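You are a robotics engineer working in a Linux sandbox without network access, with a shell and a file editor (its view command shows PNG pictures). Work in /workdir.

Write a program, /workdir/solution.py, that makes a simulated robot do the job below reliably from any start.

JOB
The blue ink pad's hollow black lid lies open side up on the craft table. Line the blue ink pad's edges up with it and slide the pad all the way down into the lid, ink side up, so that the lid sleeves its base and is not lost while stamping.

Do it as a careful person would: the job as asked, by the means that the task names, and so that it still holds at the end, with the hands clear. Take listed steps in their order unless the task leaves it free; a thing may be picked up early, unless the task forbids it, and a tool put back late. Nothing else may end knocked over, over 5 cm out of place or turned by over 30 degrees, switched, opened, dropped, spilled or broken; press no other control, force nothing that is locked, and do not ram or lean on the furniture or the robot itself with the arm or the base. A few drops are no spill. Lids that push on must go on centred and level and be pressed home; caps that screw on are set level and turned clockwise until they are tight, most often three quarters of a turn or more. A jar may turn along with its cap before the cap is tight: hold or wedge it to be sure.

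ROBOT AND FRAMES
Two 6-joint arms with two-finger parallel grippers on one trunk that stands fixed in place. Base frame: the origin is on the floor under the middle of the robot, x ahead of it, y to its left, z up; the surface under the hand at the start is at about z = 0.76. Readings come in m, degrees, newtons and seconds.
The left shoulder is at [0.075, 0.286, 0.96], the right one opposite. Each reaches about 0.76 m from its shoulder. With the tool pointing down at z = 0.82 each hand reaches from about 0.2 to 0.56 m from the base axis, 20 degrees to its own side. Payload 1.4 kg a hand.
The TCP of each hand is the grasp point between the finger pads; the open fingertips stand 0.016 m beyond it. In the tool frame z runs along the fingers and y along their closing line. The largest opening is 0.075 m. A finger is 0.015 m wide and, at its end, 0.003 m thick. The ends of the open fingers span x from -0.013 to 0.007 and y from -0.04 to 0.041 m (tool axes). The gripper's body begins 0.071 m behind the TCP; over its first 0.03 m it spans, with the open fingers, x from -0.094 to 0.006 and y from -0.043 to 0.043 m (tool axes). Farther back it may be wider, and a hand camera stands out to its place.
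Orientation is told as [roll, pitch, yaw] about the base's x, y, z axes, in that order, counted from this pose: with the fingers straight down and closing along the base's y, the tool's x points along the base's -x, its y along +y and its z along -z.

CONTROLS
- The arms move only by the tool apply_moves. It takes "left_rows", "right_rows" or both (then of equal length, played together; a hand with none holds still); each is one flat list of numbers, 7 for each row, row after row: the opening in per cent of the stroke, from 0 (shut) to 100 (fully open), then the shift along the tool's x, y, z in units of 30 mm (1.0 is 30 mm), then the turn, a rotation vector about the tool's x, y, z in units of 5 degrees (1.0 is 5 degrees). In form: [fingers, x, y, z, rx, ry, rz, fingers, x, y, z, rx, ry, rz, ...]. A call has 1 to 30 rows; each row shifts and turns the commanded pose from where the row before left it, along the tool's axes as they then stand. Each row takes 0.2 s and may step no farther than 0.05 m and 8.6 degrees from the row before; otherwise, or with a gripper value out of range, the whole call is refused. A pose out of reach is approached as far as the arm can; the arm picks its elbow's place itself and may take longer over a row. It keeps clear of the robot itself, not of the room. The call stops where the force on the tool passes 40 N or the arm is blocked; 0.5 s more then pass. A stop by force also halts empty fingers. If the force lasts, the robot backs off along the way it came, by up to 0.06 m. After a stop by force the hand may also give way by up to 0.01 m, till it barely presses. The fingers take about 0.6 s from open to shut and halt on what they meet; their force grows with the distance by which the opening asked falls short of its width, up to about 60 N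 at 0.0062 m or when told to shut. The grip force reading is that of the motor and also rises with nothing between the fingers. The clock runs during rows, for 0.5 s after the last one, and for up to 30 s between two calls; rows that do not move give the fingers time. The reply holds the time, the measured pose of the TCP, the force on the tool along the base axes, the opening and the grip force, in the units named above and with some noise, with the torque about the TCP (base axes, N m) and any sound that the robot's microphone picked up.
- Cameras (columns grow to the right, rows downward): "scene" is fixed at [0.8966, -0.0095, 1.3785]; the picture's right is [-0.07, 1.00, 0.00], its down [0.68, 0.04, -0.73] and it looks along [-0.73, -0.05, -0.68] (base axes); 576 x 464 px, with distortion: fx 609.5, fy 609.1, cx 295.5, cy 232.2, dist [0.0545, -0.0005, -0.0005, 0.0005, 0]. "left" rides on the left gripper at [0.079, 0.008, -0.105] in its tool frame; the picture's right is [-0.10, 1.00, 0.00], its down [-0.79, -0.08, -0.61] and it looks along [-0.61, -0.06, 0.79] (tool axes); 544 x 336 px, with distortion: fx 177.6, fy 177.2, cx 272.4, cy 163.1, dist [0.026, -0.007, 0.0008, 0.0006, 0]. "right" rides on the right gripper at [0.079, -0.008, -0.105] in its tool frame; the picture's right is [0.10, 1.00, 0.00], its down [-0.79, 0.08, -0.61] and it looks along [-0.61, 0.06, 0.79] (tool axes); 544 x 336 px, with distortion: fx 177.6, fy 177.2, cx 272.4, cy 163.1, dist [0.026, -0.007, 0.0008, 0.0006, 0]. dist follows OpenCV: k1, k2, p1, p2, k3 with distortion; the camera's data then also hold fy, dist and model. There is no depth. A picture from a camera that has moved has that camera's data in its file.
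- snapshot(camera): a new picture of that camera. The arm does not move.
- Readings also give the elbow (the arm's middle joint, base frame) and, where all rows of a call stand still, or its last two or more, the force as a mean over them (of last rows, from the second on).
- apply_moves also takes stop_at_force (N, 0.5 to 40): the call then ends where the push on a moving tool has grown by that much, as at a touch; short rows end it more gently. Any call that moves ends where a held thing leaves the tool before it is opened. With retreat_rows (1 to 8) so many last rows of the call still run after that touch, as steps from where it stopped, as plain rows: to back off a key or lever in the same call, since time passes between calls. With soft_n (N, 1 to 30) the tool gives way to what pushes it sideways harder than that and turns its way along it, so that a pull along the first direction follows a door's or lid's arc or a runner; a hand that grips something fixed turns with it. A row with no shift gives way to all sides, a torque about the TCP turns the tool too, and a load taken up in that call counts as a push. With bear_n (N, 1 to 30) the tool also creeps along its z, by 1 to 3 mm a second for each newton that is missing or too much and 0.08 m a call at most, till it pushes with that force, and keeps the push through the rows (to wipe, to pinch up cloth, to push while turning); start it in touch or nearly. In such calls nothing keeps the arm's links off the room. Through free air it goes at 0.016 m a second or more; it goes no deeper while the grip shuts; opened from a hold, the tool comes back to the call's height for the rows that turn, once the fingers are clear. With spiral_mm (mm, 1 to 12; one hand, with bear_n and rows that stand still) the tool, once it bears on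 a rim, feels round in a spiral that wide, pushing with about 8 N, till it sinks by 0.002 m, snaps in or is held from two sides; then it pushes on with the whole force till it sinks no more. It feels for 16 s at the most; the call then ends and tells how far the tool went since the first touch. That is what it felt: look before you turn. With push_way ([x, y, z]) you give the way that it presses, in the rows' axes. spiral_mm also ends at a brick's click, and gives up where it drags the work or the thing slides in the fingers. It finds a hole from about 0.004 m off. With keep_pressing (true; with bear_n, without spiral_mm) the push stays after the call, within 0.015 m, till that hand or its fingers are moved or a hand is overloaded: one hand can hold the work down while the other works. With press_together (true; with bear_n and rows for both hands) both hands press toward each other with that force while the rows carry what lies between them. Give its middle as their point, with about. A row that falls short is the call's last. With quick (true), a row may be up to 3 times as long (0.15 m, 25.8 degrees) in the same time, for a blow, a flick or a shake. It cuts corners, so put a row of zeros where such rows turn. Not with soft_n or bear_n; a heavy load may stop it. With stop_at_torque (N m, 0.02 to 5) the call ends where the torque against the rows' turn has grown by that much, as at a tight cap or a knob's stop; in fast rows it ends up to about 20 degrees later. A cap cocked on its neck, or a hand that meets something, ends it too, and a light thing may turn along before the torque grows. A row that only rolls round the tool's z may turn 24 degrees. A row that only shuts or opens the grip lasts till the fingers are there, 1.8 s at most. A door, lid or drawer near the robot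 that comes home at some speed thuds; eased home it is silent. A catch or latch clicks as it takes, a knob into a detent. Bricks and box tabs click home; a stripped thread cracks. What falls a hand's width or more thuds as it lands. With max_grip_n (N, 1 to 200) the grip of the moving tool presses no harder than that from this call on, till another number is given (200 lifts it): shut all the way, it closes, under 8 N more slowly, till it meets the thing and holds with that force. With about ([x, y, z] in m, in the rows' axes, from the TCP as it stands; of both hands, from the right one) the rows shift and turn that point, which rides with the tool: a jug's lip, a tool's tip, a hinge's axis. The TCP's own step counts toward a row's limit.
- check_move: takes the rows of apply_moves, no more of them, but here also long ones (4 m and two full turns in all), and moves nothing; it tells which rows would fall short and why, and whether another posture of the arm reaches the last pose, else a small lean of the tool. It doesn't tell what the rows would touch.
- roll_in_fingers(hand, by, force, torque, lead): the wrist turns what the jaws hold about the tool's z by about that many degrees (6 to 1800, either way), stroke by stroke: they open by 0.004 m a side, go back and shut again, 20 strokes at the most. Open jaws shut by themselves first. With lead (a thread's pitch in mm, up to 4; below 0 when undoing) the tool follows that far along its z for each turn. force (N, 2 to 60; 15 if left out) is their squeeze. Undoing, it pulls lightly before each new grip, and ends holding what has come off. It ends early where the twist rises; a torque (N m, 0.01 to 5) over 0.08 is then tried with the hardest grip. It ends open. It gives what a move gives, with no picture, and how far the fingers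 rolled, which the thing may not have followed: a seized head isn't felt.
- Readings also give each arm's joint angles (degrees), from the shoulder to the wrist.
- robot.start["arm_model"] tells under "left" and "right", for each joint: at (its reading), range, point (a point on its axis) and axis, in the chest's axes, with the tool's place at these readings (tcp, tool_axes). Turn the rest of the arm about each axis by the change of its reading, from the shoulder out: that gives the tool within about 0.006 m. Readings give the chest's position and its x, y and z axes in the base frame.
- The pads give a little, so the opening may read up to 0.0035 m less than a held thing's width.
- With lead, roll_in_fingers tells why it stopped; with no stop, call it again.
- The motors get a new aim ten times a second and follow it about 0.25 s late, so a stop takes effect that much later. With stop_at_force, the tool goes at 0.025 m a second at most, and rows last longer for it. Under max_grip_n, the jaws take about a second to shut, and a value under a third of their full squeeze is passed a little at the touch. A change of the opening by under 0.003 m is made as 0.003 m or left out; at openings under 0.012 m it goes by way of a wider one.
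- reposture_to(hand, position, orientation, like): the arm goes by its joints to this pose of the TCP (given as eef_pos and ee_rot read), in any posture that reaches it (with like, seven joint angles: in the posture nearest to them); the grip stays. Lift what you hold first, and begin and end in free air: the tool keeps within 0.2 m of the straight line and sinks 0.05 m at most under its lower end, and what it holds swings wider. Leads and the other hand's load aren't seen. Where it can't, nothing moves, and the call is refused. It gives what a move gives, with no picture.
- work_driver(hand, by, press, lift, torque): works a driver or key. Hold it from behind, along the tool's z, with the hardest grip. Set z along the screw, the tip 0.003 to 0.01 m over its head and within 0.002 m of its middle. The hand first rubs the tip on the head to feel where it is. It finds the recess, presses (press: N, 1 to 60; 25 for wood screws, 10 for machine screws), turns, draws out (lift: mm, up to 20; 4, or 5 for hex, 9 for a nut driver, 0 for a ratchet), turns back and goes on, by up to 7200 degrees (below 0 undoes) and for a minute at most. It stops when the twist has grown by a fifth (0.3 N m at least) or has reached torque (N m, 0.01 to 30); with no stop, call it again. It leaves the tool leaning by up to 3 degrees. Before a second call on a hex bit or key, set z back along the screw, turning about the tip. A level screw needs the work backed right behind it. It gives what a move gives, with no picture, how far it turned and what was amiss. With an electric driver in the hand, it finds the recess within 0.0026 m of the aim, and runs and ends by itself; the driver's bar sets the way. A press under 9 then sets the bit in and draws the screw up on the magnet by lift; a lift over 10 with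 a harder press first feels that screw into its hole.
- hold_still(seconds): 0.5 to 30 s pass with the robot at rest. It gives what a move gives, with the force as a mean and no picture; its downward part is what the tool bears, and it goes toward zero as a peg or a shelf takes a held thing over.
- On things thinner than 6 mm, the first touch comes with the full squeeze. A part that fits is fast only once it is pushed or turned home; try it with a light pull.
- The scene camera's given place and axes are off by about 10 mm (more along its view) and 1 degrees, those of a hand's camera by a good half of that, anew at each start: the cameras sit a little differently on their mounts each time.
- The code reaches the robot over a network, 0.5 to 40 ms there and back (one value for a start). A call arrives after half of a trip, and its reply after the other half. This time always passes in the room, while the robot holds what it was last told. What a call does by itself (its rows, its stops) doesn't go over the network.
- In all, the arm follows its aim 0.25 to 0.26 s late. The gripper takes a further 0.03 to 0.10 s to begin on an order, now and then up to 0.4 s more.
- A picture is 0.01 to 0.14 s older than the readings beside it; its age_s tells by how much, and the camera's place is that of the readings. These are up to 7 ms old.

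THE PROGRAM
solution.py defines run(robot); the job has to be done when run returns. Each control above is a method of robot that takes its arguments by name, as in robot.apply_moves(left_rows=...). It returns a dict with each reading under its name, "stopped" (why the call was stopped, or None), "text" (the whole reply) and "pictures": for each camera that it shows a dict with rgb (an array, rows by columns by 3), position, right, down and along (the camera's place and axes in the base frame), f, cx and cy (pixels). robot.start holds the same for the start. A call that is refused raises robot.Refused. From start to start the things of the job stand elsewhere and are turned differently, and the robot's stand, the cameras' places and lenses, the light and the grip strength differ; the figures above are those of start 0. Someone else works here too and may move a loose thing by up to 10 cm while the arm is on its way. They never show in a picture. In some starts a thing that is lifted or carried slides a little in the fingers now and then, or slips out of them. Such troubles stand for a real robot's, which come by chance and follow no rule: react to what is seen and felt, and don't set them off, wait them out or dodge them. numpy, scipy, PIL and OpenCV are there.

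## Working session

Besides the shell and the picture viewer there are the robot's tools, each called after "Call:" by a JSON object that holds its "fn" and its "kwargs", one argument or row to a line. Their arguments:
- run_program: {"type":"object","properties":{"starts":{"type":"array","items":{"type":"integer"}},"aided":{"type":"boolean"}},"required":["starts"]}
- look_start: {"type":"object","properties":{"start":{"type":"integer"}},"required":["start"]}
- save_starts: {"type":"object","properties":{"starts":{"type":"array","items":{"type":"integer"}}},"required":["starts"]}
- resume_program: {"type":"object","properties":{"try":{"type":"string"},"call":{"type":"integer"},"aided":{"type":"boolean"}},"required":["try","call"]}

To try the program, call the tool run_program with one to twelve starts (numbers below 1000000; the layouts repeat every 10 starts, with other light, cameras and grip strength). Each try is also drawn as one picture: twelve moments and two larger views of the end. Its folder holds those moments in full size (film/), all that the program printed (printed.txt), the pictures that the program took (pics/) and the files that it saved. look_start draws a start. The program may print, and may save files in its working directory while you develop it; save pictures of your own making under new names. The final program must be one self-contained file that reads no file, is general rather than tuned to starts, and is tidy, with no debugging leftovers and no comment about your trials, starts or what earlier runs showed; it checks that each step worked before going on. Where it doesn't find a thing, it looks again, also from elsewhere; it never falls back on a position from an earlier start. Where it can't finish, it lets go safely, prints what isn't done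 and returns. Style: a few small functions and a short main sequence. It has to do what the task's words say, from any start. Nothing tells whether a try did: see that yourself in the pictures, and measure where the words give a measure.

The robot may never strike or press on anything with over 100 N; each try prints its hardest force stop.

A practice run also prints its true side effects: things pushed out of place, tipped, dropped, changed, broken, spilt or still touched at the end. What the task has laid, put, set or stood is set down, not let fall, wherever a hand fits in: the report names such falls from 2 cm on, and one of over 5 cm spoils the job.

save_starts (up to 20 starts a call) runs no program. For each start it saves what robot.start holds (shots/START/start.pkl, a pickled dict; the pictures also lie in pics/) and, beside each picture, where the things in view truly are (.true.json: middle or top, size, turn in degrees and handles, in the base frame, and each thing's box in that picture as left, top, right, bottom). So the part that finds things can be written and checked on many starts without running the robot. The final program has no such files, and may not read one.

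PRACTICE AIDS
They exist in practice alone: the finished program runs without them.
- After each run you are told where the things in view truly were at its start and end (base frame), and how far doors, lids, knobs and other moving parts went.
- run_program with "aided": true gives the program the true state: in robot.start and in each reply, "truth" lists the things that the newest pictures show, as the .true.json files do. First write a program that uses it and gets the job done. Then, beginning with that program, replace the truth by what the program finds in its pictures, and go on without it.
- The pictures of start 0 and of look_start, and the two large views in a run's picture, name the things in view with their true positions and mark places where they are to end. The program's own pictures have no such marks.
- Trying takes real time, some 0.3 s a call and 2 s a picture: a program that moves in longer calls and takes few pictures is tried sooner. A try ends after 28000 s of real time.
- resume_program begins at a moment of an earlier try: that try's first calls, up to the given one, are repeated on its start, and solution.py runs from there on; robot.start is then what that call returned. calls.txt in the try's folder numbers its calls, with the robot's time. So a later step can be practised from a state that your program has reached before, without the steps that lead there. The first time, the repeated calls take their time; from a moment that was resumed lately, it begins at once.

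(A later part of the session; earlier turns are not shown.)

```bash
cd /workdir; cat dev/p3_job.py
```

```text
# ---------------------------------------------------------------- planning

HOLD = 0.0045  # the fingertips' height over the pad's underside
DIP, INSET, TIGHT = 0.0035, 0.0045, 0.0012  # the low corner's depth under the rim; its gaps, open and shut
LEAN, PITCH, SLANT = rad([6, 3.5, 30])
ASTRAY = 0.035  # how far from its place the lid may be left


def grasp(tilt, shift=0.0, height=HOLD):
    """The tool's pose in the frame of the pad, fingertips on the upper half of its base."""
    tips = pose([shift, 0, height + 0.005 * abs(np.sin(tilt))])
    return tips @ DOWN @ pose(turn=[0, tilt, 0]) @ pose([0, 0, -TIP])


def stance(hand, pad, lid):
    """The tool's pose in the frame of the pad for looking and pushing: slanting away from the shoulder."""
    x, y, _ = apply(inv(pad), hand.shoulder)
    quarter = np.round(np.arctan2(-y, -x) / rad(90)) * rad(90)
    return inv(pad) @ upright(pad, lid) @ pose(turn=[0, 0, quarter]) @ grasp(-SLANT)


def dipped(side, lean, pitch, gaps, depth):
    """The pad's pose in the frame of the lid, its low corner `depth` under the rim and `gaps` from the walls."""
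    spot = (LID[1, :2] - WALL - gaps - max(depth, 0) * np.tan([pitch, lean])) * [-1, side]
    return pose([*spot, RIM - depth], [-side * lean, -pitch, 0]) @ pose(BASE[1] * [1, -side, 0])


def way_in(hand, lid, tool):
    """Which long edge goes in first, how far it leans, and how far the lid must come to be in reach."""
    side = np.sign(apply(inv(lid), hand.shoulder)[1])
    for lean in rad(np.arange(2, 33, 2)):
        if hand.reaches(lid @ dipped(side, lean, PITCH, np.array([INSET, 0.010]), -0.009) @ tool):
            for drag in np.arange(0, 0.13, 0.006):
                if hand.reaches(lid @ dipped(side, 0, 0, np.array([0, -drag]), HOLD) @ tool):
                    return side, lean, drag
            break
    return None


def beside(lid, points):
    """Whether all the points are beside or above the lid."""
    points = apply(inv(lid), points)
    return not ((abs(points[:, :2]) < LID[1, :2]).all(axis=1) & (points[:, 2] < RIM + 0.001)).any()


def finger_room(pad, lid):
    """Where along the pad, and how high, the open fingers can stand clear of the lid; or None."""
    x, y = np.meshgrid([-0.009, 0, 0.009], [-0.042, -0.038, -0.034, 0.034, 0.038, 0.042])
    for height in HOLD + np.array([0, 0.001, 0.002]):
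        for shift in (0, 0.012, -0.012, 0.024, -0.024, 0.036, -0.036):
            if beside(lid, apply(pad, np.c_[x.ravel() + shift, y.ravel(), np.full(x.size, height)])):
                return shift, height
    return None


def holds(hand, pad, lid):
    """The grasps with which this hand can do the job, each with its cost."""
    room = finger_room(pad, lid)
    for tilt in np.linspace(-SLANT, SLANT, 7) if room else ():
        tool = grasp(tilt, *room)
        way = hand.reaches(pad @ tool) and way_in(hand, facing(lid, pad), tool)
        if way:
            yield way[2] + 0.04 * abs(tilt), hand, pad, tool


def overlap(pad, lid):
    """Whether the pad covers a part of the lid or nearly touches it."""
    return all((abs(apply(inv(B), A[:3, 3])[:2]) < LID[1, :2] + abs((inv(B) @ A)[:2, :2]) @ LID[1, :2] + 0.01).all()
               for A, B in ((pad, lid), (lid, pad)))


def inside(pad, lid, height):
    """Whether the pad lies level between the lid's walls, its underside below `height`."""
    under = apply(inv(lid) @ pad, corners(BASE)[::2])
    return (abs(under[:, :2]) < LID[1, :2] + 0.001).all() and under[:, 2].mean() < height and np.ptp(under[:, 2]) < 0.005


# ---------------------------------------------------------------- the job

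class Job:
    """What is known of the pad and the lid, and the steps that bring them together."""

    def __init__(self, robot):
        self.robot = robot
        self.hands = [Hand(robot, side) for side in ("left", "right")]
        self.hand = self.pad = self.lid = None
        self.tool = self.held = None  # the tool's planned pose on the pad; the pad's pose in the fingers
        self.spot = None  # where the pad last lay on the table
        self.astray = np.zeros(3)  # how far the robot has moved the lid
        self.side = self.lean = self.pitch = 0
        self.seated = False

    def views(self):
        """Pictures of the table, from ever more places."""
        if self.hand:
            yield self.hand.look()
        for hand in self.hands:
            hand.park()
        yield View(self.robot.snapshot(camera="scene")["pictures"]["scene"])
        for x, y in ((0.40, 0.05), (0.33, 0.16), (0.46, 0.16)):
            for hand in self.hands:
                hand.go(pose([x, y * np.sign(hand.shoulder[1]), TABLE + 0.17]) @ DOWN)
                view = hand.look()
                hand.park()
                yield view

    def find(self):
        """Rough places of the pad and the lid; a lid that does not show lies under the pad."""
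        pad = lid = None
        for view in self.views():
            pad = search(view, pad_edges) if pad is None else pad
            if pad is not None and self.lid is not None and overlap(pad, self.lid):
                lid = self.lid
            lid = search(view, lid_edges) if lid is None else lid
            if pad is not None and lid is not None:
                break
        if pad is None:
            raise Trouble("the pad is nowhere to be seen")
        self.pad, self.lid = pad, pad if lid is None else lid

    def choose(self):
        """Settle on the hand and the grasp that suit the job best; whether there is one."""
        ways = [way for hand in self.hands for end in (self.pad, self.pad @ HALF_TURN) for way in holds(hand, end, self.lid)]
        if ways:
            _, self.hand, self.pad, self.tool = min(ways, key=lambda way: way[0] + 0.004 * (way[1] is not self.hand))
        else:
            self.hand = min(self.hands, key=lambda h: norm(h.shoulder - self.pad[:3, 3]) + 0.03 * (h is not self.hand))
            self.tool = stance(self.hand, self.pad, self.lid)
        self.lid = facing(self.lid, self.pad)
        return bool(ways)

    def hover(self, height, place):
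        for hand in self.hands:
            if hand is not self.hand or norm(between(hand.tcp, place @ self.tool)[3:]) > rad(120):
                hand.park()
        self.hand.go(pose([0, 0, height]) @ place @ self.tool)

    def inspect(self):
        """Measure the pad, and the lid if it is under it, from close above."""
        hand = self.hand
        for height, back in ((0.06, 0), (0.04, 0), (0.10, 0), (0.05, 0.08)):
            if hand.mount_share < 0.8:
                self.hover(height, pose([-back, 0, 0]) @ self.pad)
                hand.calibrate()
        if not hand.mount_share:
            raise Trouble("the fingers cannot be made out")
        self.hover(0.06, self.pad)
        view = hand.look()
        pad = track(view, pad_edges, self.pad, spread(20, 15, 5, 5))
        if pad is None:
            raise Trouble("the pad is not where it was")
        view.hide_pad(pad)
        lid = pad @ inv(self.pad) @ self.lid
        if overlap(pad, lid):
            lid = track(view, lid_edges, lid, spread(15, 10, 4, 5))
        self.pad, self.lid = pad, lid
        if lid is None:
            raise Trouble("the lid is not where it was")
        self.seated = inside(pad, lid, WALL + 0.0025)

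    def follow(self, doubt):
        pad = track(self.hand.look(), pad_edges, self.pad, doubt)
        if pad is None:
            raise Trouble("the pad is not where it was")
        self.pad = pad

    def come_down(self, tool):
        """Lower the tool to this pose on the pad, measuring the pad anew on the way."""
        for height, within in ((0.035, 0.005), (0.02, 0.003), (0.011, 0.002), (0.004, 0.002), (0, 0.0013)):
            self.hand.go(self.pad @ pose([0, 0, height]) @ tool, within, step=0.006)
            self.follow(spread(3, 3, 0.7, 1))

    def take(self):
        """Grip the pad by its base and lift it just over the height of the rim."""
        hand = self.hand
        self.come_down(self.tool)
        if self.spot is None or not overlap(self.pad, self.lid):
            self.spot = upright(self.pad, self.lid)
        hand.grip(0)
        if abs(hand.width - 2 * BASE[1, 1]) > 0.003:
            raise Trouble("the fingers did not close on the pad's base")
        self.held = inv(hand.tcp) @ self.pad
        hand.go(pose([0, 0, 0.022]) @ hand.tcp, 0.003, step=0.006)

    def room(self):
        """How far the pad's underside stands out under the fingertips."""
        return apply(inv(self.held), [[-0.006, 0, TIP], [0.006, 0, TIP]])[:, 2].min()

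    def aim(self, lean, gaps, depth):
        return self.lid @ dipped(self.side, lean, self.pitch, np.array(gaps), depth) @ inv(self.held)

    def corner(self):
        """The gaps between the pad's low corner and the lid's two walls there, and the corner's depth."""
        x, y, z = apply(inv(self.lid) @ self.hand.tcp @ self.held, BASE[1] * [-1, self.side, 0])
        overhang = max(RIM - z, 0) * np.tan([self.pitch, self.lean])
        return LID[1, :2] - WALL - [-x, self.side * y] - overhang, RIM - z

    def watch(self, doubt):
        """Measure the pad in the hand and the lid anew; whether the lid is still where it was."""
        view, tcp = self.hand.look(), self.hand.tcp
        pad = track(view, pad_edges, tcp @ self.held, np.r_[0.003, 0.0007, 0.0015, rad([0.3, 2, 0.4])])
        if pad is not None:
            self.pad, self.held = pad, inv(tcp) @ pad
        if pad is None or self.hand.width < 2 * BASE[1, 1] - 0.004 or self.room() > BASE[1, 2] - 0.003:
            raise Trouble("the pad slipped in the fingers")
        view.hide_pad(pad)
        lid = track(view, lid_edges, self.lid, doubt)
        stayed = lid is not None
        if not stayed:
            lid = search(view, lid_edges)
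        if lid is None:
            raise Trouble("the lid is not to be seen")
        self.lid = facing(lid, self.lid)
        return stayed

    def carry(self):
        """Bring the pad over the lid from the side, from where the lid can be seen."""
        for _ in range(3):
            for across, depth, doubt in ((-0.085, -0.016, spread(15, 8, 2, 4)), (-0.045, -0.012, spread(4, 2, 0.7, 1)),
                                         (-0.015, -0.010, spread(2, 1, 0.4, 0.7)), (0.010, -0.009, spread(2, 1, 0.4, 0.7))):
                way = way_in(self.hand, self.lid, inv(self.held))
                if way is None:
                    raise Trouble("the lid is out of reach with this grip")
                self.side, self.lean, self.pitch = *way[:2], PITCH
                self.hand.go(self.aim(self.lean, [INSET, across], depth), 0.004, step=0.008)
                if not self.watch(doubt):
                    break
            else:
                return
        raise Trouble("the lid does not stay in its place")

    def draw(self, gaps, depth, least, most=np.inf):
        """Move the low corner one step; where it passes a wall, the lid comes with it.

        The arm holds its height well only while the shoulder keeps turning back,
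        so the pad takes on the lean, between `least` and `most`, that sees to that.
        """
        hand, start = self.hand, self.lid
        out = (hand.tcp[:3, 3] - hand.shoulder) * [1, 1, 0]
        now, more = (hand.shoulder_turn(between(hand.tcp, pose(0.0012 * out / norm(out)) @ self.aim(lean, gaps, depth)))
                     for lean in (self.lean, self.lean + rad(1)))
        change = rad(np.clip(now / max(now - more, 0.05), -3, 3))
        self.lean = max(least, min(most, self.lean + change))
        hand.shift(between(hand.tcp, self.aim(self.lean, gaps, depth)), 0.006)
        gaps, depth = self.corner()
        if depth > 0:
            self.lid = self.lid @ pose([*np.minimum(gaps, 0) * [1, -self.side], 0])
        self.astray += (self.lid - start)[:3, 3]
        if not self.watch(spread(2, 0.7, 0.25, 1)):
            raise Trouble("the lid got away from the pad")

    def dip(self):
        """Lower one corner of the pad into the lid."""
        self.hand.take_up_slack()
        for across, depth, least in ((0.009, -0.006, 0), (0.008, -0.002, 0), (0.007, 0.001, LEAN - rad(1)), (0.005, DIP, LEAN)):
            self.draw([INSET, across], depth, least)

    def line_up(self):
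        """Lay the pad's edges against the lid's walls, one after the other, and bring it level between them."""
        pushes = 0
        while self.lean > rad(1):
            (along, across), depth = self.corner()
            if pushes > 8 or depth < 0 and min(along, across) < 0:
                raise Trouble("the edges do not line up")
            pushes += 1
            if across > TIGHT:
                self.draw([max(along, 0), -0.0015], DIP, LEAN if self.pitch else self.lean)
            elif self.lean > LEAN + rad(3):
                self.draw([np.clip(along, 0, INSET), -0.010], DIP, LEAN, self.lean - rad(0.5))
                pushes = 0
            elif self.pitch and along > TIGHT:
                self.draw([-0.002, 0], DIP, LEAN)
            elif self.pitch:
                self.pitch = 0
                self.draw([-0.002, -0.002], DIP, LEAN)
            else:
                self.draw([0, -0.007], self.room() - 0.0005, 0, self.lean - rad(0.5))
                pushes = 0

    def sink(self):
        """Slide the pad down till the fingertips are at the rim, and let it settle."""
        self.draw([0.0005, -0.001], self.room(), 0, self.lean)
        if not inside(self.pad, self.lid, RIM - 0.0015):
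            raise Trouble("the pad is not between the lid's walls")
        self.let_go()
        self.hand.rise(0.08)

    def push(self, wish, least=0.0):
        """Slide the pad with the shut fingertips, along that one of its axes which best follows the wish."""
        hand, flat = self.hand, upright(self.pad, self.lid)
        self.tool = stance(hand, self.pad, self.lid)
        x, y = np.meshgrid([-0.009, 0, 0.009], [-0.009, 0, 0.009])
        ways = []
        for way in np.array([[1, 0, 0], [-1, 0, 0], [0, 1, 0], [0, -1, 0]]):
            behind = pose(-way * (LID[1] + 0.013))
            tips = apply(self.pad @ behind, np.c_[x.ravel(), y.ravel(), np.full(x.size, HOLD)])
            if beside(self.lid, tips) and hand.reaches(self.pad @ behind @ self.tool, BEND - 8):
                ways.append((wish @ flat[:3, :3] @ way, flat[:3, :3] @ way, behind @ self.tool))
        if not ways:
            raise Trouble("there is no getting behind the pad")
        length, way, tool = max(ways, key=lambda choice: choice[0])
        length = max(length + 0.002, least)
        self.inspect()
        hand.grip(0)
        self.come_down(tool)
        start, back = self.pad, (self.pad @ tool - self.pad)[:3, 3] + 0.008 * way
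        for _ in range(3 + int(length / 0.010)):
            step = min(0.012, length - way @ (self.pad - start)[:3, 3])
            if step > 0.001:
                self.pad = pose(step * way) @ self.pad
                hand.go(pose(self.pad[:3, 3] + back - hand.tcp[:3, 3]) @ hand.tcp, 0.003, step=0.006)
                self.follow(spread(6, 2, 1, 3))
        if self.seated:
            self.lid = self.pad @ inv(start) @ self.lid
            self.astray += (self.pad - start)[:3, 3]
        hand.go(pose([0, 0, 0.02] - 0.01 * way) @ hand.tcp, step=0.006)
        hand.rise(0.08)
        self.let_go()

    def nudge(self):
        """Slide a pad that cannot be gripped: home if it hangs on the rim, else off the lid or nearer."""
        to_lid, nearer = (self.lid - self.pad)[:3, 3], self.hand.shoulder - self.pad[:3, 3]
        if norm(to_lid[:2]) < 0.015 and norm(between(self.lid, self.pad)[5]) < rad(8):
            self.push(to_lid)
        else:
            wish = -to_lid if overlap(self.pad, self.lid) else nearer
            self.push(0.04 * wish / norm(wish), least=0.04)

    def set_down(self):
        """Put the pad back on the table, clear of the lid, if it is still held."""
        hand = self.hand
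        if self.held is not None and hand.width > 2 * BASE[1, 1] - 0.004:
            spot = facing(self.spot, self.pad)
            away = (spot - self.lid)[:3, 3] * [1, 1, 0] - [0.01, 0, 0]
            while overlap(spot, self.lid):
                spot = pose(0.005 * away / norm(away)) @ spot
            for place in (pose([0, 0, 0.02]) @ hand.tcp, *(spot @ pose([0, 0, z]) @ inv(self.held) for z in (0.024, 0.004))):
                hand.go(place, 0.004, step=0.008)

    def let_go(self):
        self.held = None
        self.hand.grip(100)

    def back_off(self):
        """Get the hand free and clear, whatever else goes wrong."""
        for step in (self.set_down, self.let_go, lambda: self.hand.rise(0.08)) if self.hand else ():
            with suppress(Trouble):
                step()


def run(robot):
    job = Job(robot)
    for _ in range(14):
        try:
            job.find()
            job.choose()
            job.inspect()
            if job.seated and norm(job.astray) < ASTRAY:
                break
            if job.seated:
                job.push(-job.astray)
            elif job.choose():
                job.inspect()
                job.take()
                job.carry()
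                job.dip()
                job.line_up()
                job.sink()
            else:
                job.nudge()
        except Trouble as trouble:
            print(f"Starting over: {trouble}.")
            job.back_off()
    for hand in job.hands:
        with suppress(Trouble):
            hand.park()
    if not job.seated:
        print("Not done: the pad is not seated in its lid.")
    elif norm(job.astray) >= ASTRAY:
        print("Not done: the pad is seated, but the lid is not back in its place.")
    else:
        print("The pad is seated in its lid.")
```

```bash
cd /workdir; cat dev/debug.py; cat dev/lg.py; cat dev/ov.py; cat dev/sumry.py; ls runs
```

```text
# ================================================================ DEBUG (development builds only)
import pickle, time
import io, builtins
LOG = io.StringIO()
def print(*a):
    line = ' '.join(map(str, a)); LOG.write(line + '\n')
    if line.startswith(('Start', 'Not', 'The')): builtins.print(line)
np.set_printoptions(suppress=True, linewidth=200)
def show(d): return f'{(d[:3]*1000).round(1)} {np.degrees(d[3:]).round(1)}'
def showT(T): return show(between(np.eye(4), T))
DBG = dict(n=0, fits=[], hand=None)
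class Spy:
    def __init__(s, robot): s.robot, s.start, s.Refused, s.n = robot, robot.start, robot.Refused, 0
    def __getattr__(s, name):
        def call(**kw):
            r = getattr(s.robot, name)(**kw); s.n += 1; DBG['n'] = s.n
            if name == 'snapshot':
                t = {t['name']: t for t in r.get('truth', [])}
                print(f'  #{s.n} snap {kw["camera"]}', *[f'{k}: {t[k]["centre"]} yaw {t[k]["yaw"]} tilt {t[k]["tilt"]} z {t[k]["foot_top_z"]}' for k in ('ink pad', 'ink pad lid') if k in t])
            else:
                DBG['r'] = r
                for k in r:
                    if 'reach' in k or 'sound' in k or 'hear' in k: print('  !!', k, r[k])
            return r
        return call
_fit, _go, _grip, _run, _way_in = fit, Hand.go, Hand.grip, run, way_in
def fit(view, edges, guess, doubt, reach=4):
    T, a, s = _fit(view, edges, guess, doubt, reach)
    print(f'    fit {edges.__name__} r{reach} n {a} share {s:.2f} moved {show(between(guess, T))}')
    DBG['fits'].append(dict(n=DBG['n'], picture=view.picture, pose=view.pose, hidden=list(view.hidden), edges=edges.__name__, guess=guess, T=T, doubt=doubt, reach=reach, agree=a, share=s))
    return T, a, s
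def go(self, target, *a, **k):
    n = DBG['n']
    try: _go(self, target, *a, **k)
    finally:
        r = DBG['r']
        print(f'#{DBG["n"]} t {r["time"]} go {self.side} {target[:3,3].round(4)} x{DBG["n"]-n} err {show(between(target, self.tcp))} F {r[self.side+"_force"]} w {self.width} elbow {self.joints[3]}')
def grip(self, o):
    _grip(self, o); print('grip', o, self.width, DBG['r'][self.side + '_finger_force'])
Hand.go, Hand.grip = go, grip
_watch, _inside, _choose = Job.watch, inside, Job.choose
def watch(self, doubt):
    r = _watch(self, doubt); g, d = self.corner()
    print(f'  # watch {r} gaps {(g*1000).round(1)} depth {d*1000:.1f} lean {np.degrees(self.lean):.1f} pad in lid {show(between(self.lid, self.pad))} tool in pad {show(between(DOWN, inv(self.held)))}')
    return r
def inside(pad, lid, h):
    r = _inside(pad, lid, h); print('inside', r, show(between(lid, pad)), 't', DBG['r']['time']); return r
def choose(self):
    r = _choose(self); print('choose', r, self.hand.side, showT(self.pad), showT(self.lid), show(between(DOWN, self.tool))); return r
_draw, _push = Job.draw, Job.push
def draw(self, gaps, depth, *a):
    q = self.hand.joints.copy()
    try: _draw(self, gaps, depth, *a)
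    finally: print(f'#{DBG["n"]} draw {(np.array(gaps)*1000).round(1)} {depth*1000:.1f} dq {(self.hand.joints-q).round(1)} elbow {self.hand.joints[3]} F {DBG["r"][self.hand.side+"_force"]} astray {(self.astray*1000).round()}')
def push(self, wish, least=0.):
    print('push', (wish*1000).round(), least); _push(self, wish, least); print('pushed; astray', (self.astray*1000).round())
Job.draw, Job.push = draw, push
Job.watch, Job.choose = watch, choose
def run(robot):
    try: _run(Spy(robot))
    finally:
        pickle.dump(DBG['fits'], open('fits.pkl', 'wb'))
        open('log.txt', 'w').write(LOG.getvalue())
"""compact log: lg.py run [from] [to]"""
import sys,re,numpy as np
L=open(f'/workdir/runs/{sys.argv[1]}/log.txt').read().splitlines();A=[x for x in sys.argv if x[0]!='-'];a=int(A[2]) if len(A)>2 else 0;b=int(A[3]) if len(A)>3 else 1e9
n=0;tr=''
for l in L:
    m=re.match(r' *#(\d+)',l)
    if m:n=int(m[1])
    if not a<=n<=b:continue
    if ' snap ' in l:
        q=re.findall(r'\[([-\d., ]+)\] yaw ([-\d.]+) tilt (\d+) z \[([\d.]+)',l);tr=''
        if len(q)==2:
            p,d=[np.array(eval(x[0])) for x in q];y=np.radians(float(q[1][1])+180);r=(p-d)*1000
            tr=f'TRUE d({r[0]*np.cos(y)+r[1]*np.sin(y):.0f},{-r[0]*np.sin(y)+r[1]*np.cos(y):.0f}) low {float(q[0][3])*1000-760:.0f} t{q[0][2]} dy{float(q[0][1])-float(q[1][1]):.0f} lid{(d[:2]*1000).round().astype(int)}'
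    elif '# watch' in l: print(n,re.sub(r' +',' ',l[10:]).replace('[ ','[').replace('pad in lid','P').replace('tool in pad','H')[:150],tr)
    elif l.startswith('#'):
        if '-g' in sys.argv or ('-d' in sys.argv and ' draw ' in l): print(re.sub(r' +',' ',l))
    elif l.startswith('    fit'):
        if '-f' in sys.argv: print(n,re.sub(r' +',' ',l))
    else: print(n,l[:160],tr if l.startswith('inside') else '')
"""usage: ov.py run call[,call..] [scale] -> ../v.png"""
import sys,pickle
for f in('p1_vision.py',):exec(open('/workdir/dev/'+f).read())
def mk(f):
    v=View(f['picture']);v.pose=f['pose'];v.eye=v.pose[:3,3];v.hidden=f['hidden'];return v
def overlay(fs,S=3,crop=True):
    im=cv2.resize(fs[0]['picture']['rgb'][...,::-1],None,fx=S,fy=S,interpolation=cv2.INTER_CUBIC);allp=[]
    im=(255*(im/255.)**0.75).astype(np.uint8)
    for f in {f['edges']:f for f in fs}.values():
        v=mk(f);E=globals()[f['edges']]
        for image,line in [E(v,f['T'])]:
            px=v.project(apply(f['T'],line[:,:3]));sh=v.clear(px);allp.append(px)
            for p,k in zip(px,sh): cv2.circle(im,tuple(((p+.5)*S*16-8).astype(int)),12,(0,0,255) if k else (160,160,0),-1,cv2.LINE_AA,4)
        pts,out,found,sh=match_edges(v,f['T'],E,2)
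        e=((v.project(apply(f['T'],pts))-found)*out).sum(1)
        for p in found[abs(e)<.7]: cv2.circle(im,tuple(((p+.5)*S*16-8).astype(int)),12,(0,255,0),-1,cv2.LINE_AA,4)
    if crop:
        c=np.vstack(allp).mean(0);h,w=fs[0]['picture']['rgb'].shape[:2]
        x=int(np.clip(c[0]-125,0,w-250));y=int(np.clip(c[1]-105,0,h-210));im=im[y*S:(y+210)*S,x*S:(x+250)*S].copy()
    cv2.putText(im,str(fs[0]['n']),(5,20),0,.7,(0,0,255),2);return im
if __name__=='__main__':
    F=pickle.load(open(f'/workdir/runs/{sys.argv[1]}/fits.pkl','rb'));S=int(sys.argv[3]) if len(sys.argv)>3 else 3
    ims=[overlay([f for f in F if f['n']==int(n)],S,len(sys.argv)<5) for n in sys.argv[2].split(',')]
    cols=min(len(ims),2 if S>2 or len(sys.argv)>4 else 3)
    while len(ims)%cols:ims.append(ims[0]*0)
    cv2.imwrite('/workdir/v.png',np.vstack([np.hstack(ims[k:k+cols]) for k in range(0,len(ims),cols)]))
import sys,glob,re
for d in sorted(glob.glob(f'/workdir/runs/{sys.argv[1]}_*')):
    L=open(d+'/log.txt').read().splitlines()
    print('==',d.split('/')[-1])
    last=[l for l in L if 'snap' in l]
    for l in L:
        if not(l.startswith('#') or l.startswith('  #') or l.startswith('    fit')): print('   ',l[:170])
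    if last:print('   ',last[-1][:190])
002_start5
003_start6
004_start16
005_start20
005_start26
006_start20
006_start21
006_start23
006_start29
007_start20
007_start21
007_start23
007_start29
008_start20
008_start23
008_start32
009_start20
010_start26
011_start20
011_start23
011_start26
011_start29
012_start20
```

```bash
cd /workdir; python3 dev/lg.py 011_start29 | cut -c1-210 | head -150
```

```text
3 choose True left [531.8  51.8 760.1] [   0.2   -0.3 -134.6] [652.9 145.9 762.4] [   0.9   -0.2 -104.6] [ -2.8   0.  -21.1] [ 0. 10.  0.] 
7 inside False [121.5 -93.5  -0.4] [ -0.2  -0.6 -30. ] t 15.7 TRUE d(-120,92) low 0 t0 dy-30 lid[636 156]
7 choose True left [516.5  54.2 762.8] [   0.6   -4.1 -136.7] [640.9 143.8 764. ] [   0.3   -3.6 -106.6] [  0.    0.  -20.5] [0. 0. 0.] 
9 inside False [121.5 -93.5  -0.4] [ -0.2  -0.6 -30. ] t 17.6 TRUE d(-120,92) low 0 t0 dy-30 lid[636 156]
24 grip 0 0.0672 35.6 
30 True gaps [10.8 -80.5] depth -6.1 lean 20.0 P [9.2 -85.1 33. ] [19.6 -5.8 -0.6] H [-1. 0.2 -22.8] [0.4 1. -0.3] TRUE d(-9,87) low 16 t20 dy-2 lid[636 156]
33 True gaps [6. -44.3] depth -13.3 lean 20.0 P [4.1 -47.8 39.3] [20.7 -3.9 0.5] H [-1. 0.2 -22.7] [0.2 1. -0.3] TRUE d(-3,50) low 24 t20 dy0 lid[636 156]
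35 True gaps [5. -15.8] depth -10.6 lean 20.0 P [3.4 -19.4 35.5] [20. -3.2 0.1] H [-1.3 0.2 -22.8] [0. 1. -0.4] TRUE d(-4,21) low 21 t19 dy-1 lid[636 156]
37 True gaps [6.1 10.9] depth -10.7 lean 20.0 P [4.5 7.3 35.9] [20.1 -3.4 0.1] H [-1.3 0.4 -22.9] [-0.1 1. -0.3] TRUE d(-4,-5) low 21 t20 dy-1 lid[636 156]
40 True gaps [4.7 8.3] depth -3.1 lean 19.9 P [3.3 4.6 28. ] [19.5 -3.5 -0.1] H [-1.1 0.1 -22.9] [-0.2 1. -0.4] TRUE d(-3,-3) low 13 t19 dy-1 lid[636 156]
42 True gaps [4.6 8.3] depth -2.5 lean 19.8 P [3. 4.6 27.4] [19.4 -3.6 -0.1] H [-1.2 0. -22.8] [-0.3 1. -0.4] TRUE d(-2,-3) low 13 t19 dy-1 lid[636 156]
44 True gaps [4.4 7. ] depth 1.1 lean 19.7 P [2.9 3.6 24. ] [19.8 -3.6 -0.1] H [-1. -0. -22.9] [-0.4 1.1 -0.4] TRUE d(-3,-2) low 9 t19 dy-1 lid[636 156]
46 True gaps [4.2 5. ] depth 4.4 lean 20.0 P [2.9 2.8 20.7] [19.7 -3.6 -0.1] H [-1.1 0. -22.9] [-0.4 1.1 -0.4] TRUE d(-3,-1) low 6 t19 dy-1 lid[636 156]
48 True gaps [3. 0.2] depth 4.9 lean 18.4 P [2. -1.9 19.5] [18.8 -3.5 -0.4] H [-1.1 0.1 -23. ] [-0.5 1. -0.4] TRUE d(-2,5) low 5 t19 dy-1 lid[636 156]
50 True gaps [2.3 -4. ] depth 0.6 lean 16.7 P [1. -7.2 23.1] [17.5 -3.3 -0.3] H [-1.1 0.1 -23.3] [-0.5 1. -0.4] TRUE d(-0,10) low 10 t17 dy-1 lid[636 156]
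52 True gaps [2.2 -2.2] depth 2.3 lean 16.2 P [0.8 -4.4 20.6] [15.8 -3.6 -0. ] H [-1.1 -0.5 -23. ] [-0.5 1.1 -0.4] TRUE d(-0,17) low 9 t16 dy-1 lid[636 156]
54 True gaps [2. -3.4] depth 2.8 lean 14.5 P [0.5 -5. 19.4] [14.6 -3.5 0.3] H [-1. -0. -22.8] [-0.5 1. -0.4] TRUE d(0,24) low 8 t14 dy-1 lid[636 156]
56 Starting over: the lid is not to be seen. 
62 grip 100 0.0751 0.1 
69 choose True left [513.9  54.7 763.2] [  -0.3   -3.4 -136.9] [652.2 146.4 762.5] [   0.9   -0.3 -104. ] [  0.    0.  -20.5] [0. 0. 0.] 
72 inside False [ 122.4 -112.     2.9] [  1.4  -2.5 -32.9] t 83.2 TRUE d(-119,97) low 0 t0 dy-31 lid[636 156]
72 choose True left [513.3  53.  762.3] [  -0.5   -4.2 -136.9] [651.7 144.6 761. ] [   0.6   -0.9 -104. ] [  0.    0.  -20.5] [0. 0. 0.] 
74 inside False [ 122.4 -112.     2.9] [  1.4  -2.5 -32.9] t 84.7 TRUE d(-119,97) low 0 t0 dy-31 lid[636 156]
92 grip 0 0.0672 35.7 
97 Starting over: the left arm was stopped: stopped in row 10 (left hand): the held thing left the tool; the commanded pose is now the measured one. 
97 grip 100 0.0748 0.1 
104 choose True left [530.8  91.3 763.8] [  -0.2   -2.6 -127.2] [652.2 146.4 762.5] [   0.9   -0.3 -104. ] [  0.    0.  -20.5] [0. 0. 0.] 
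107 inside False [  82.8 -104.4    3.1] [  1.   -2.  -23.2] t 125.0 TRUE d(-82,90) low 0 t0 dy-21 lid[636 156]
107 choose True left [530.   87.7 761.8] [   0.    -4.2 -127.2] [651.5 142.7 761.1] [   0.8   -1.8 -104. ] [  0.    0.  -20.5] [0. 0. 0.] 
110 inside False [  82.8 -104.4    3.1] [  1.   -2.  -23.2] t 127.4 TRUE d(-82,90) low 0 t0 dy-21 lid[636 156]
131 grip 0 0.0672 35.2 
137 True gaps [12.2 -72. ] depth -10.3 lean 24.0 P [9.4 -74.7 37.2] [23.8 -2.8 2.1] H [0.2 0. -21.8] [-0. -0.2 -0.1] TRUE d(-9,77) low 21 t23 dy1 lid[636 156]
140 True gaps [6.7 -43.2] depth -16.8 lean 20.0 P [4.9 -46.9 42.6] [21.1 -3.5 0.4] H [0.4 -0. -21.7] [0. -0.2 -0.1] TRUE d(-4,49) low 28 t21 dy-1 lid[636 156]
142 True gaps [4.5 -15.4] depth -8.1 lean 20.0 P [2.9 -18.9 33.1] [20. -3.2 0.2] H [0.6 0.1 -22.1] [0. -0.1 -0.1] TRUE d(-2,21) low 18 t19 dy-1 lid[636 156]
144 True gaps [5.1 9.9] depth -9.9 lean 20.0 P [3.7 6. 35.1] [20. -3.6 -0.2] H [0.9 -0. -21.8] [0.1 -0.2 -0.1] TRUE d(-3,-4) low 20 t19 dy-1 lid[636 156]
147 True gaps [4.4 7.3] depth -1.6 lean 20.1 P [2.9 3.6 26.7] [19.5 -3.7 -0.1] H [0.6 0.2 -21.9] [0.1 -0.1 -0.1] TRUE d(-3,-2) low 11 t19 dy-1 lid[636 156]
149 True gaps [4.5 8.9] depth -1.1 lean 20.0 P [3. 5.1 26.5] [20. -3.7 -0.1] H [0.4 0.1 -21.8] [0.1 -0.1 -0.1] TRUE d(-2,-3) low 11 t19 dy-1 lid[636 156]
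151 True gaps [4.2 6.8] depth 1.3 lean 20.0 P [2.7 3.5 24.3] [20.2 -3.8 -0. ] H [0.7 0.3 -22. ] [0.1 -0.1 -0.1] TRUE d(-2,-0) low 9 t20 dy-1 lid[636 156]
153 True gaps [3. 5.4] depth 3.0 lean 20.4 P [1.6 2.9 22.3] [20.2 -3.5 0.1] H [0.7 0.1 -21.6] [0.1 -0.1 -0.1] TRUE d(-1,-0) low 7 t20 dy-1 lid[636 156]
155 True gaps [2.5 -0.1] depth 4.0 lean 18.9 P [1.4 -2.6 20.8] [19.3 -3.6 -0.4] H [0.3 0.2 -22. ] [0. -0.1 -0.1] TRUE d(-0,5) low 6 t19 dy-1 lid[635 156]
157 True gaps [1.7 -7.4] depth 0.7 lean 17.3 P [0.3 -10.5 23. ] [17.5 -3.3 -0.1] H [0.5 0.1 -22. ] [0. -0.1 -0.1] TRUE d(0,12) low 10 t17 dy-1 lid[635 157]
159 True gaps [1.7 -8.2] depth 1.3 lean 16.8 P [0.4 -11.1 22.3] [17.3 -3.4 -0.1] H [0.5 0.2 -21.8] [0. -0.1 -0.1] TRUE d(-0,13) low 10 t17 dy-1 lid[635 157]
161 True gaps [2.4 -4.6] depth -9.2 lean 16.3 P [0.8 -7.6 33. ] [17.7 -3.3 0.2] H [0.5 0.1 -21.9] [0.1 -0.1 -0.1] TRUE d(-0,9) low 20 t17 dy0 lid[635 157]
161 Starting over: the edges do not line up. 
167 grip 100 0.0751 0.1 
173 choose True left [511.2  79.3 762.4] [-2.2  0.8 52.3] [651.3 146.7 762.2] [-0.2 -0.8 76.6] [  0.    0.  -20.5] [0. 0. 0.] 
176 inside False [-98.1 120.7   2.2] [ -0.7   2.5 -24.3] t 190.8 TRUE d(-97,104) low 0 t0 dy-22 lid[635 157]
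176 choose True left [509.8  80.7 762.3] [-2.3 -0.9 52.2] [650.1 147.9 766.7] [-0.7 -2.6 76.5] [  0.    0.  -20.5] [0. 0. 0.] 
179 inside False [-98.1 120.7   2.2] [ -0.7   2.5 -24.3] t 193.4 TRUE d(-97,104) low 0 t0 dy-22 lid[635 157]
202 grip 0 0.0672 34.8 
204 Starting over: the left arm was stopped: stopped in row 4 (left hand): the held thing left the tool; the commanded pose is now the measured one. 
204 grip 100 0.0751 0.0 
207 choose True left [503.6  86.2 763.1] [   0.8   -2.  -128.1] [636.3 147.8 763.4] [   0.    -2.5 -105.4] [  0.    0.  -20.5] [0. 0. 0.] 
211 inside False [  94.7 -111.5    1. ] [ -0.3   0.4 -22.6] t 228.8 TRUE d(-95,110) low 0 t0 dy-22 lid[635 157]
211 choose True left [505.5  81.7 761.7] [  -0.6   -3.6 -128.3] [638.5 142.6 759.2] [  -1.5   -3.8 -105.7] [  0.    0.  -20.5] [0. 0. 0.] 
213 inside False [  94.7 -111.5    1. ] [ -0.3   0.4 -22.6] t 230.5 TRUE d(-95,110) low 0 t0 dy-22 lid[635 157]
225 grip 0 0.0672 34.7 
230 True gaps [10. -78.5] depth -15.0 lean 20.0 P [8.5 -82.2 40.1] [15.2 -6.5 -0.7] H [-0.1 0.2 -18.5] [0.2 -0.1 0. ] TRUE d(-10,90) low 18 t20 dy-1 lid[635 157]
233 True gaps [3.3 -44. ] depth -12.2 lean 14.0 P [1.4 -45.9 34.5] [14.5 -3.7 0.7] H [-0. 0. -18.5] [0.2 -0.1 0. ] TRUE d(-2,54) low 20 t19 dy1 lid[635 157]
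235 True gaps [5.5 -15.1] depth -10.5 lean 14.0 P [3.7 -17.2 32.7] [14.6 -3.6 0.6] H [0.2 0.1 -18.8] [0.2 -0.1 0. ] TRUE d(-4,25) low 21 t19 dy1 lid[635 157]
237 Starting over: the pad slipped in the fingers. 
243 grip 100 0.0751 0.1 
249 choose True left [504.3  80.6 762.9] [-2.5  0.4 51.2] [651.2 146.6 762. ] [-0.3 -0.7 76.6] [  0.    0.  -20.5] [0. 0. 0.] 
252 inside False [-98.2 127.6   2.9] [ -1.2   2.3 -25.4] t 278.8 TRUE d(-95,110) low 0 t0 dy-23 lid[635 157]
252 choose True left [503.7  83.3 761.7] [-1.7 -0.7 51.2] [650.5 149.3 763.8] [ 0.3 -2.  76.6] [  0.    0.  -20.5] [0. 0. 0.] 
254 inside False [-98.2 127.6   2.9] [ -1.2   2.3 -25.4] t 280.7 TRUE d(-95,110) low 0 t0 dy-23 lid[635 157]
272 grip 0 0.0672 34.6 
278 True gaps [-4.5 -71.8] depth -13.9 lean 22.0 P [-5.6 76.5 39.4] [-20.5 -3.7 0.8] H [-3. -0.6 -19.4] [-0.1 -1.2 -0. ] TRUE d(-5,77) low 18 t21 dy2 lid[635 157]
282 True gaps [7.8 -41.5] depth -5.3 lean 20.0 P [5.9 46.3 33.6] [-20.9 -6.5 0.4] H [-1.5 -1.3 -23.2] [-0.2 1.6 -0.2] TRUE d(4,49) low 15 t22 dy2 lid[635 157]
284 True gaps [2.9 -17.8] depth -7.6 lean 20.0 P [1.1 21.3 32.8] [-20.1 -3.5 -0.3] H [-1.3 -1.5 -23.3] [-0.2 1.7 -0.2] TRUE d(0,24) low 18 t20 dy1 lid[635 157]
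286 True gaps [5.1 9.8] depth -10.7 lean 20.0 P [3.5 -6.2 35.8] [-20. -3.3 -0.1] H [-1.3 -1.6 -23. ] [-0.3 1.6 -0.3] TRUE d(2,-5) low 20 t20 dy1 lid[635 157]
289 True gaps [4.4 6.1] depth -0.9 lean 20.2 P [2.8 -2.6 25.7] [-19.6 -3.3 -0.1] H [-1.6 -1.3 -23.3] [-0.3 1.7 -0.3] TRUE d(2,-1) low 10 t19 dy1 lid[635 157]
291 True gaps [4.8 6.3] depth -0.5 lean 20.2 P [3.4 -2.4 25.6] [-19.9 -3.5 0.2] H [-1.3 -1.3 -23.3] [-0.4 1.7 -0.4] TRUE d(2,-1) low 10 t20 dy1 lid[635 157]
293 True gaps [4.9 9.4] depth -0.3 lean 20.6 P [3.5 -5.2 26. ] [-20.8 -3.7 0.3] H [-1.3 -1.4 -23.4] [-0.4 1.7 -0.4] TRUE d(3,-3) low 10 t20 dy1 lid[635 157]
295 True gaps [4.5 3.7] depth 5.6 lean 20.7 P [3.3 -2. 20. ] [-20.4 -3.6 -0.1] H [-1.4 -1.1 -23.5] [-0.4 1.7 -0.4] TRUE d(2,-0) low 4 t20 dy1 lid[635 157]
297 True gaps [3.9 1.1] depth 1.5 lean 19.2 P [2.7 2.4 23.5] [-19.6 -3.5 0.4] H [-1.1 -1.4 -23.3] [-0.5 1.7 -0.4] TRUE d(2,3) low 8 t19 dy2 lid[634 157]
299 True gaps [3.6 -0.7] depth -1.0 lean 17.8 P [2.3 4.5 25.5] [-19.1 -3.3 0.3] H [-1.6 -1.4 -23.5] [-0.5 1.7 -0.4] TRUE d(1,7) low 10 t19 dy2 lid[634 157]
299 Starting over: the edges do not line up. 
306 grip 100 0.0751 0.2 
310 choose True left [503.2  84.3 763.1] [   0.5   -2.3 -128.7] [634.9 146.1 762.8] [  -0.1   -2.4 -106.4] [  0.    0.  -20.5] [0. 0. 0.] 
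314 inside False [  96.6 -108.8    1.1] [ -0.1   0.2 -22.3] t 340.6 TRUE d(-97,108) low 0 t0 dy-22 lid[634 157]
314 choose True left [504.6  80.6 761.2] [  -0.8   -3.8 -128.7] [636.3 142.2 758.3] [  -1.6   -3.6 -106.4] [  0.    0.  -20.5] [0. 0. 0.] 
316 inside False [  96.6 -108.8    1.1] [ -0.1   0.2 -22.3] t 342.2 TRUE d(-97,108) low 0 t0 dy-22 lid[634 157]
329 grip 0 0.0672 35.2 
335 True gaps [11.4 -83.7] depth -5.9 lean 20.0 P [9. -87. 32.9] [19.8 -5.5 0.8] H [1.4 -0. -19.5] [0.1 0. -0.1] TRUE d(-9,89) low 16 t20 dy0 lid[634 157]
338 True gaps [5.7 -43.5] depth -15.1 lean 18.0 P [4.2 -47.1 39.7] [18.8 -3.7 -0.2] H [1.6 0. -19.8] [0.1 0. -0.1] TRUE d(-4,50) low 25 t19 dy0 lid[634 157]
340 True gaps [5.1 -15. ] depth -10.2 lean 18.0 P [3.8 -18.6 34.3] [18.7 -3.2 -0.3] H [1.3 0.4 -19.5] [0.1 0. -0.1] TRUE d(-4,21) low 20 t19 dy-1 lid[634 157]
342 True gaps [6.1 11.2] depth -10.0 lean 18.0 P [4.7 7.9 33.7] [17.9 -3.2 -0.1] H [1.3 -0.3 -19.4] [0.1 0.1 -0.1] TRUE d(-5,-6) low 20 t18 dy0 lid[634 157]
345 True gaps [3.7 7.9] depth -0.4 lean 17.6 P [2.1 4.9 23.8] [17.2 -3.3 0.1] H [1.4 0.2 -19.7] [0.1 0. -0.2] TRUE d(-2,-3) low 10 t17 dy0 lid[634 157]
347 True gaps [3.9 7.8] depth -0.9 lean 17.4 P [2.4 4.8 24.5] [17.2 -3.4 0.1] H [1.4 -0. -19.6] [0.1 0. -0.2] TRUE d(-2,-3) low 11 t17 dy0 lid[634 157]
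349 True gaps [3.8 7.8] depth -0.9 lean 17.4 P [2.2 4.8 24.6] [17.5 -3.5 0.1] H [1.3 -0.1 -19.6] [0. 0.1 -0.1] TRUE d(-2,-3) low 11 t17 dy0 lid[634 157]
351 True gaps [3.4 4.4] depth 3.8 lean 17.4 P [2.1 2.6 20. ] [17.5 -3.5 0.1] H [1.3 0. -19.6] [0. 0.1 -0.1] TRUE d(-2,-1) low 6 t17 dy0 lid[634 157]
353 True gaps [3.9 -0. ] depth 2.8 lean 16.3 P [2.7 -2.5 20.7] [16.7 -3.7 -0.3] H [1.4 -0. -19.5] [0. 0.1 -0.2] TRUE d(-2,5) low 8 t17 dy-1 lid[634 157]
355 True gaps [3.6 -2.9] depth -0.2 lean 14.9 P [2.3 -6.3 23.3] [16.2 -3.6 -0.5] H [1.5 0.1 -19.3] [0. 0. -0.2] TRUE d(-2,8) low 10 t16 dy-1 lid[633 157]
355 Starting over: the edges do not line up. 
362 grip 100 0.0751 0.1 
369 choose True left [504.4  83.1 762.1] [-2.8  0.7 51. ] [649.8 147.  762.2] [-0.2 -0.7 76. ] [  0.    0.  -20.5] [0. 0. 0.] 
372 inside False [-97.1 125.7   1.8] [ -1.3   2.7 -25. ] t 399.6 TRUE d(-94,109) low 0 t0 dy-23 lid[633 157]
372 choose True left [502.7  84.9 762.4] [-2.1 -0.7 50.9] [648.1 148.7 766.1] [ 0.2 -2.3 76. ] [  0.    0.  -20.5] [0. 0. 0.] 
374 inside False [-97.1 125.7   1.8] [ -1.3   2.7 -25. ] t 401.4 TRUE d(-94,109) low 0 t0 dy-23 lid[633 157]
393 grip 0 0.0672 35.0 
398 True gaps [-2.4 -70.1] depth -10.8 lean 22.0 P [-4.2 74.9 38.8] [-20.8 -6.2 0.5] H [-1.3 -1.4 -23.3] [-0.5 1.7 -0.4] TRUE d(-5,76) low 21 t21 dy2 lid[633 157]
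401 True gaps [4. -42.6] depth -13.6 lean 20.0 P [2.8 47. 39.1] [-20.6 -3.6 0.6] H [-1.3 -1.5 -23.6] [-0.4 1.7 -0.4] TRUE d(2,48) low 24 t20 dy1 lid[633 157]
403 True gaps [6.4 -12.9] depth -11.9 lean 20.0 P [5.1 16.9 37.3] [-20.5 -3.4 0.3] H [-1.4 -1.5 -23.4] [-0.4 1.7 -0.3] TRUE d(5,19) low 23 t20 dy1 lid[633 157]
405 Starting over: the pad slipped in the fingers. 
410 grip 100 0.0751 0.0 
415 choose True left [503.5  87.9 762.5] [   0.8   -2.1 -129. ] [634.5 145.8 763.3] [  -0.1   -2.6 -106.2] [  0.    0.  -20.5] [0. 0. 0.] 
419 inside False [  92.1 -109.7    0.4] [ -0.3   0.5 -22.9] t 453.5 TRUE d(-91,109) low 0 t0 dy-23 lid[633 157]
419 choose True left [505.5  85.1 761.1] [  -0.6   -3.8 -129. ] [636.5 142.9 759.1] [  -1.6   -3.9 -106.2] [  0.    0.  -20.5] [0. 0. 0.] 
421 inside False [  92.1 -109.7    0.4] [ -0.3   0.5 -22.9] t 455.2 TRUE d(-91,109) low 0 t0 dy-23 lid[633 157]
433 grip 0 0.0672 35.5 
437 Starting over: the left arm was stopped: stopped in row 8 (left hand): the held thing left the tool; the commanded pose is now the measured one. 
437 grip 100 0.0748 0.1 
444 choose True left [521.6 105.  763.9] [-2.1  0.1 54.2] [649.8 147.  762.2] [-0.2 -0.7 76.1] [  0.    0.  -20.5] [0. 0. 0.] 
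447 inside False [-71.7 114.2   3.4] [ -1.1   1.8 -21.8] t 487.8 TRUE d(-70,99) low 0 t0 dy-20 lid[633 157]
447 choose True left [519.  106.  761.8] [-1.3 -0.6 54.3] [647.1 148.3 761.4] [ 0.5 -1.6 76.1] [  0.    0.  -20.5] [0. 0. 0.] 
449 inside False [-71.7 114.2   3.4] [ -1.1   1.8 -21.8] t 489.4 TRUE d(-70,99) low 0 t0 dy-20 lid[633 157]
462 grip 0 0.0672 35.3 
467 True gaps [-1.4 -72.2] depth -13.4 lean 22.0 P [-2.6 77.5 40.5] [-21.4 -4.9 1.1] H [0.3 -1.4 -19.6] [-0. 0.1 -0.1] TRUE d(-3,79) low 25 t21 dy2 lid[633 157]
470 True gaps [4.8 -42.8] depth -15.1 lean 20.0 P [3.4 46.8 40.5] [-20.9 -3.2 0.2] H [0.4 -1.4 -19.8] [-0. 0.1 -0.1] TRUE d(2,48) low 27 t20 dy1 lid[633 157]
472 True gaps [7.3 -15.1] depth -10.8 lean 20.0 P [5.7 18.8 36.3] [-20.7 -3.4 -0.1] H [0.6 -1.4 -19.6] [-0. 0. -0.] TRUE d(5,21) low 22 t20 dy1 lid[633 157]
474 True gaps [4.2 9.7] depth -10.9 lean 20.0 P [2.7 -6.1 35.8] [-20.1 -3.1 -0. ] H [0.4 -1.3 -19.6] [-0. 0. 0.] TRUE d(2,-6) low 21 t19 dy0 lid[633 157]
477 True gaps [3.4 7.6] depth -0.4 lean 20.1 P [1.9 -3.8 25.3] [-19.5 -3.5 0.2] H [0.3 -1.3 -19.8] [0. 0.1 -0. ] TRUE d(2,-3) low 10 t19 dy1 lid[633 157]
479 True gaps [3.7 9. ] depth 0.7 lean 19.9 P [2.1 -5.6 24.7] [-19.9 -3.7 -0.1] H [0.3 -1.4 -19.7] [-0. 0.1 -0.1] TRUE d(1,-5) low 9 t19 dy0 lid[633 157]
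481 True gaps [3.5 5.6] depth 1.8 lean 19.8 P [1.9 -2.7 23.5] [-19.8 -3.7 -0.2] H [0.3 -1.5 -19.9] [-0. 0.1 -0. ] TRUE d(1,-2) low 8 t19 dy0 lid[633 157]
483 True gaps [3.8 6.1] depth 2.0 lean 20.1 P [2.3 -3.3 23.3] [-19.8 -3.7 -0.1] H [0.3 -1.5 -19.8] [-0.1 0.1 -0. ] TRUE d(2,-3) low 8 t19 dy0 lid[633 157]
485 True gaps [4. -0.5] depth 5.3 lean 18.5 P [2.9 2.3 19.2] [-19. -3.3 0.1] H [0.1 -1.2 -19.7] [-0. 0.1 -0.1] TRUE d(2,4) low 5 t18 dy1 lid[633 157]
487 True gaps [4.4 -4.9] depth -0.9 lean 16.8 P [3. 8.4 24.7] [-17.7 -3.4 0.3] H [0.2 -1.4 -19.3] [-0. 0.1 -0. ] TRUE d(3,10) low 11 t17 dy1 lid[633 157]
487 Starting over: the edges do not line up. 
494 grip 100 0.0751 0.0 
498 choose True left [513.4 105.2 762.9] [   0.5   -1.8 -125.9] [633.4 147.1 763.4] [  -0.    -2.3 -106.6] [  0.    0.  -20.5] [0. 0. 0.] 
502 inside False [  74.5 -103.     0.8] [ -0.4   0.4 -19.3] t 543.3 TRUE d(-75,102) low 0 t0 dy-19 lid[633 157]
502 choose True left [515.5 101.5 761.3] [  -0.4   -3.3 -126. ] [635.6 143.1 760.5] [  -1.1   -3.6 -106.7] [  0.    0.  -20.5] [0. 0. 0.] 
504 inside False [  74.5 -103.     0.8] [ -0.4   0.4 -19.3] t 544.9 TRUE d(-75,102) low 0 t0 dy-19 lid[633 157]
519 grip 0 0.0672 35.0 
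524 Starting over: the pad slipped in the fingers. 
528 grip 100 0.0751 0.1 
535 choose True left [515.6 103.8 762.2] [-2.8  0.4 54.1] [649.  146.9 762. ] [-0.2 -0.7 75.5] [  0.    0.  -20.5] [0. 0. 0.] 
537 inside False [-75.1 118.4   1.9] [ -1.5   2.5 -21.4] t 586.8 TRUE d(-74,103) low 0 t0 dy-19 lid[633 157]
537 choose True left [513.2 105.5 762. ] [-1.5 -0.7 53.8] [646.8 147.9 763.8] [ 1.  -2.1 75.2] [  0.    0.  -20.5] [0. 0. 0.] 
539 inside False [-75.1 118.4   1.9] [ -1.5   2.5 -21.4] t 588.5 TRUE d(-74,103) low 0 t0 dy-19 lid[633 157]
559 grip 0 0.0672 35.6 
565 Starting over: the pad slipped in the fingers. 
570 grip 100 0.0751 0.1 
577 choose True left [513.1 105.1 762.8] [-1.8 -0.7 53.3] [648.9 146.9 761.9] [-0.1 -0.7 75.5] [  0.    0.  -20.5] [0. 0. 0.] 
579 inside False [-74.3 121.1   2.5] [ -1.5   1.  -22.3] t 634.9 TRUE d(-74,103) low 0 t0 dy-20 lid[633 157]
579 choose True left [513.4 104.9 762. ] [-2.2 -0.9 53.3] [649.3 146.6 761.6] [-0.5 -0.8 75.5] [  0.    0.  -20.5] [0. 0. 0.] 
581 inside False [-74.3 121.1   2.5] [ -1.5   1.  -22.3] t 636.7 TRUE d(-74,103) low 0 t0 dy-20 lid[633 157]
600 grip 0 0.0672 36.0 
606 True gaps [-5.6 -76.8] depth -19.5 lean 22.0 P [-6.8 80.9 44. ] [-22. -1.6 0.2] H [-2.1 -0.6 -19.2] [-0. -1.3 -0. ] TRUE d(-5,74) low 20 t21 dy2 lid[633 157]
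```

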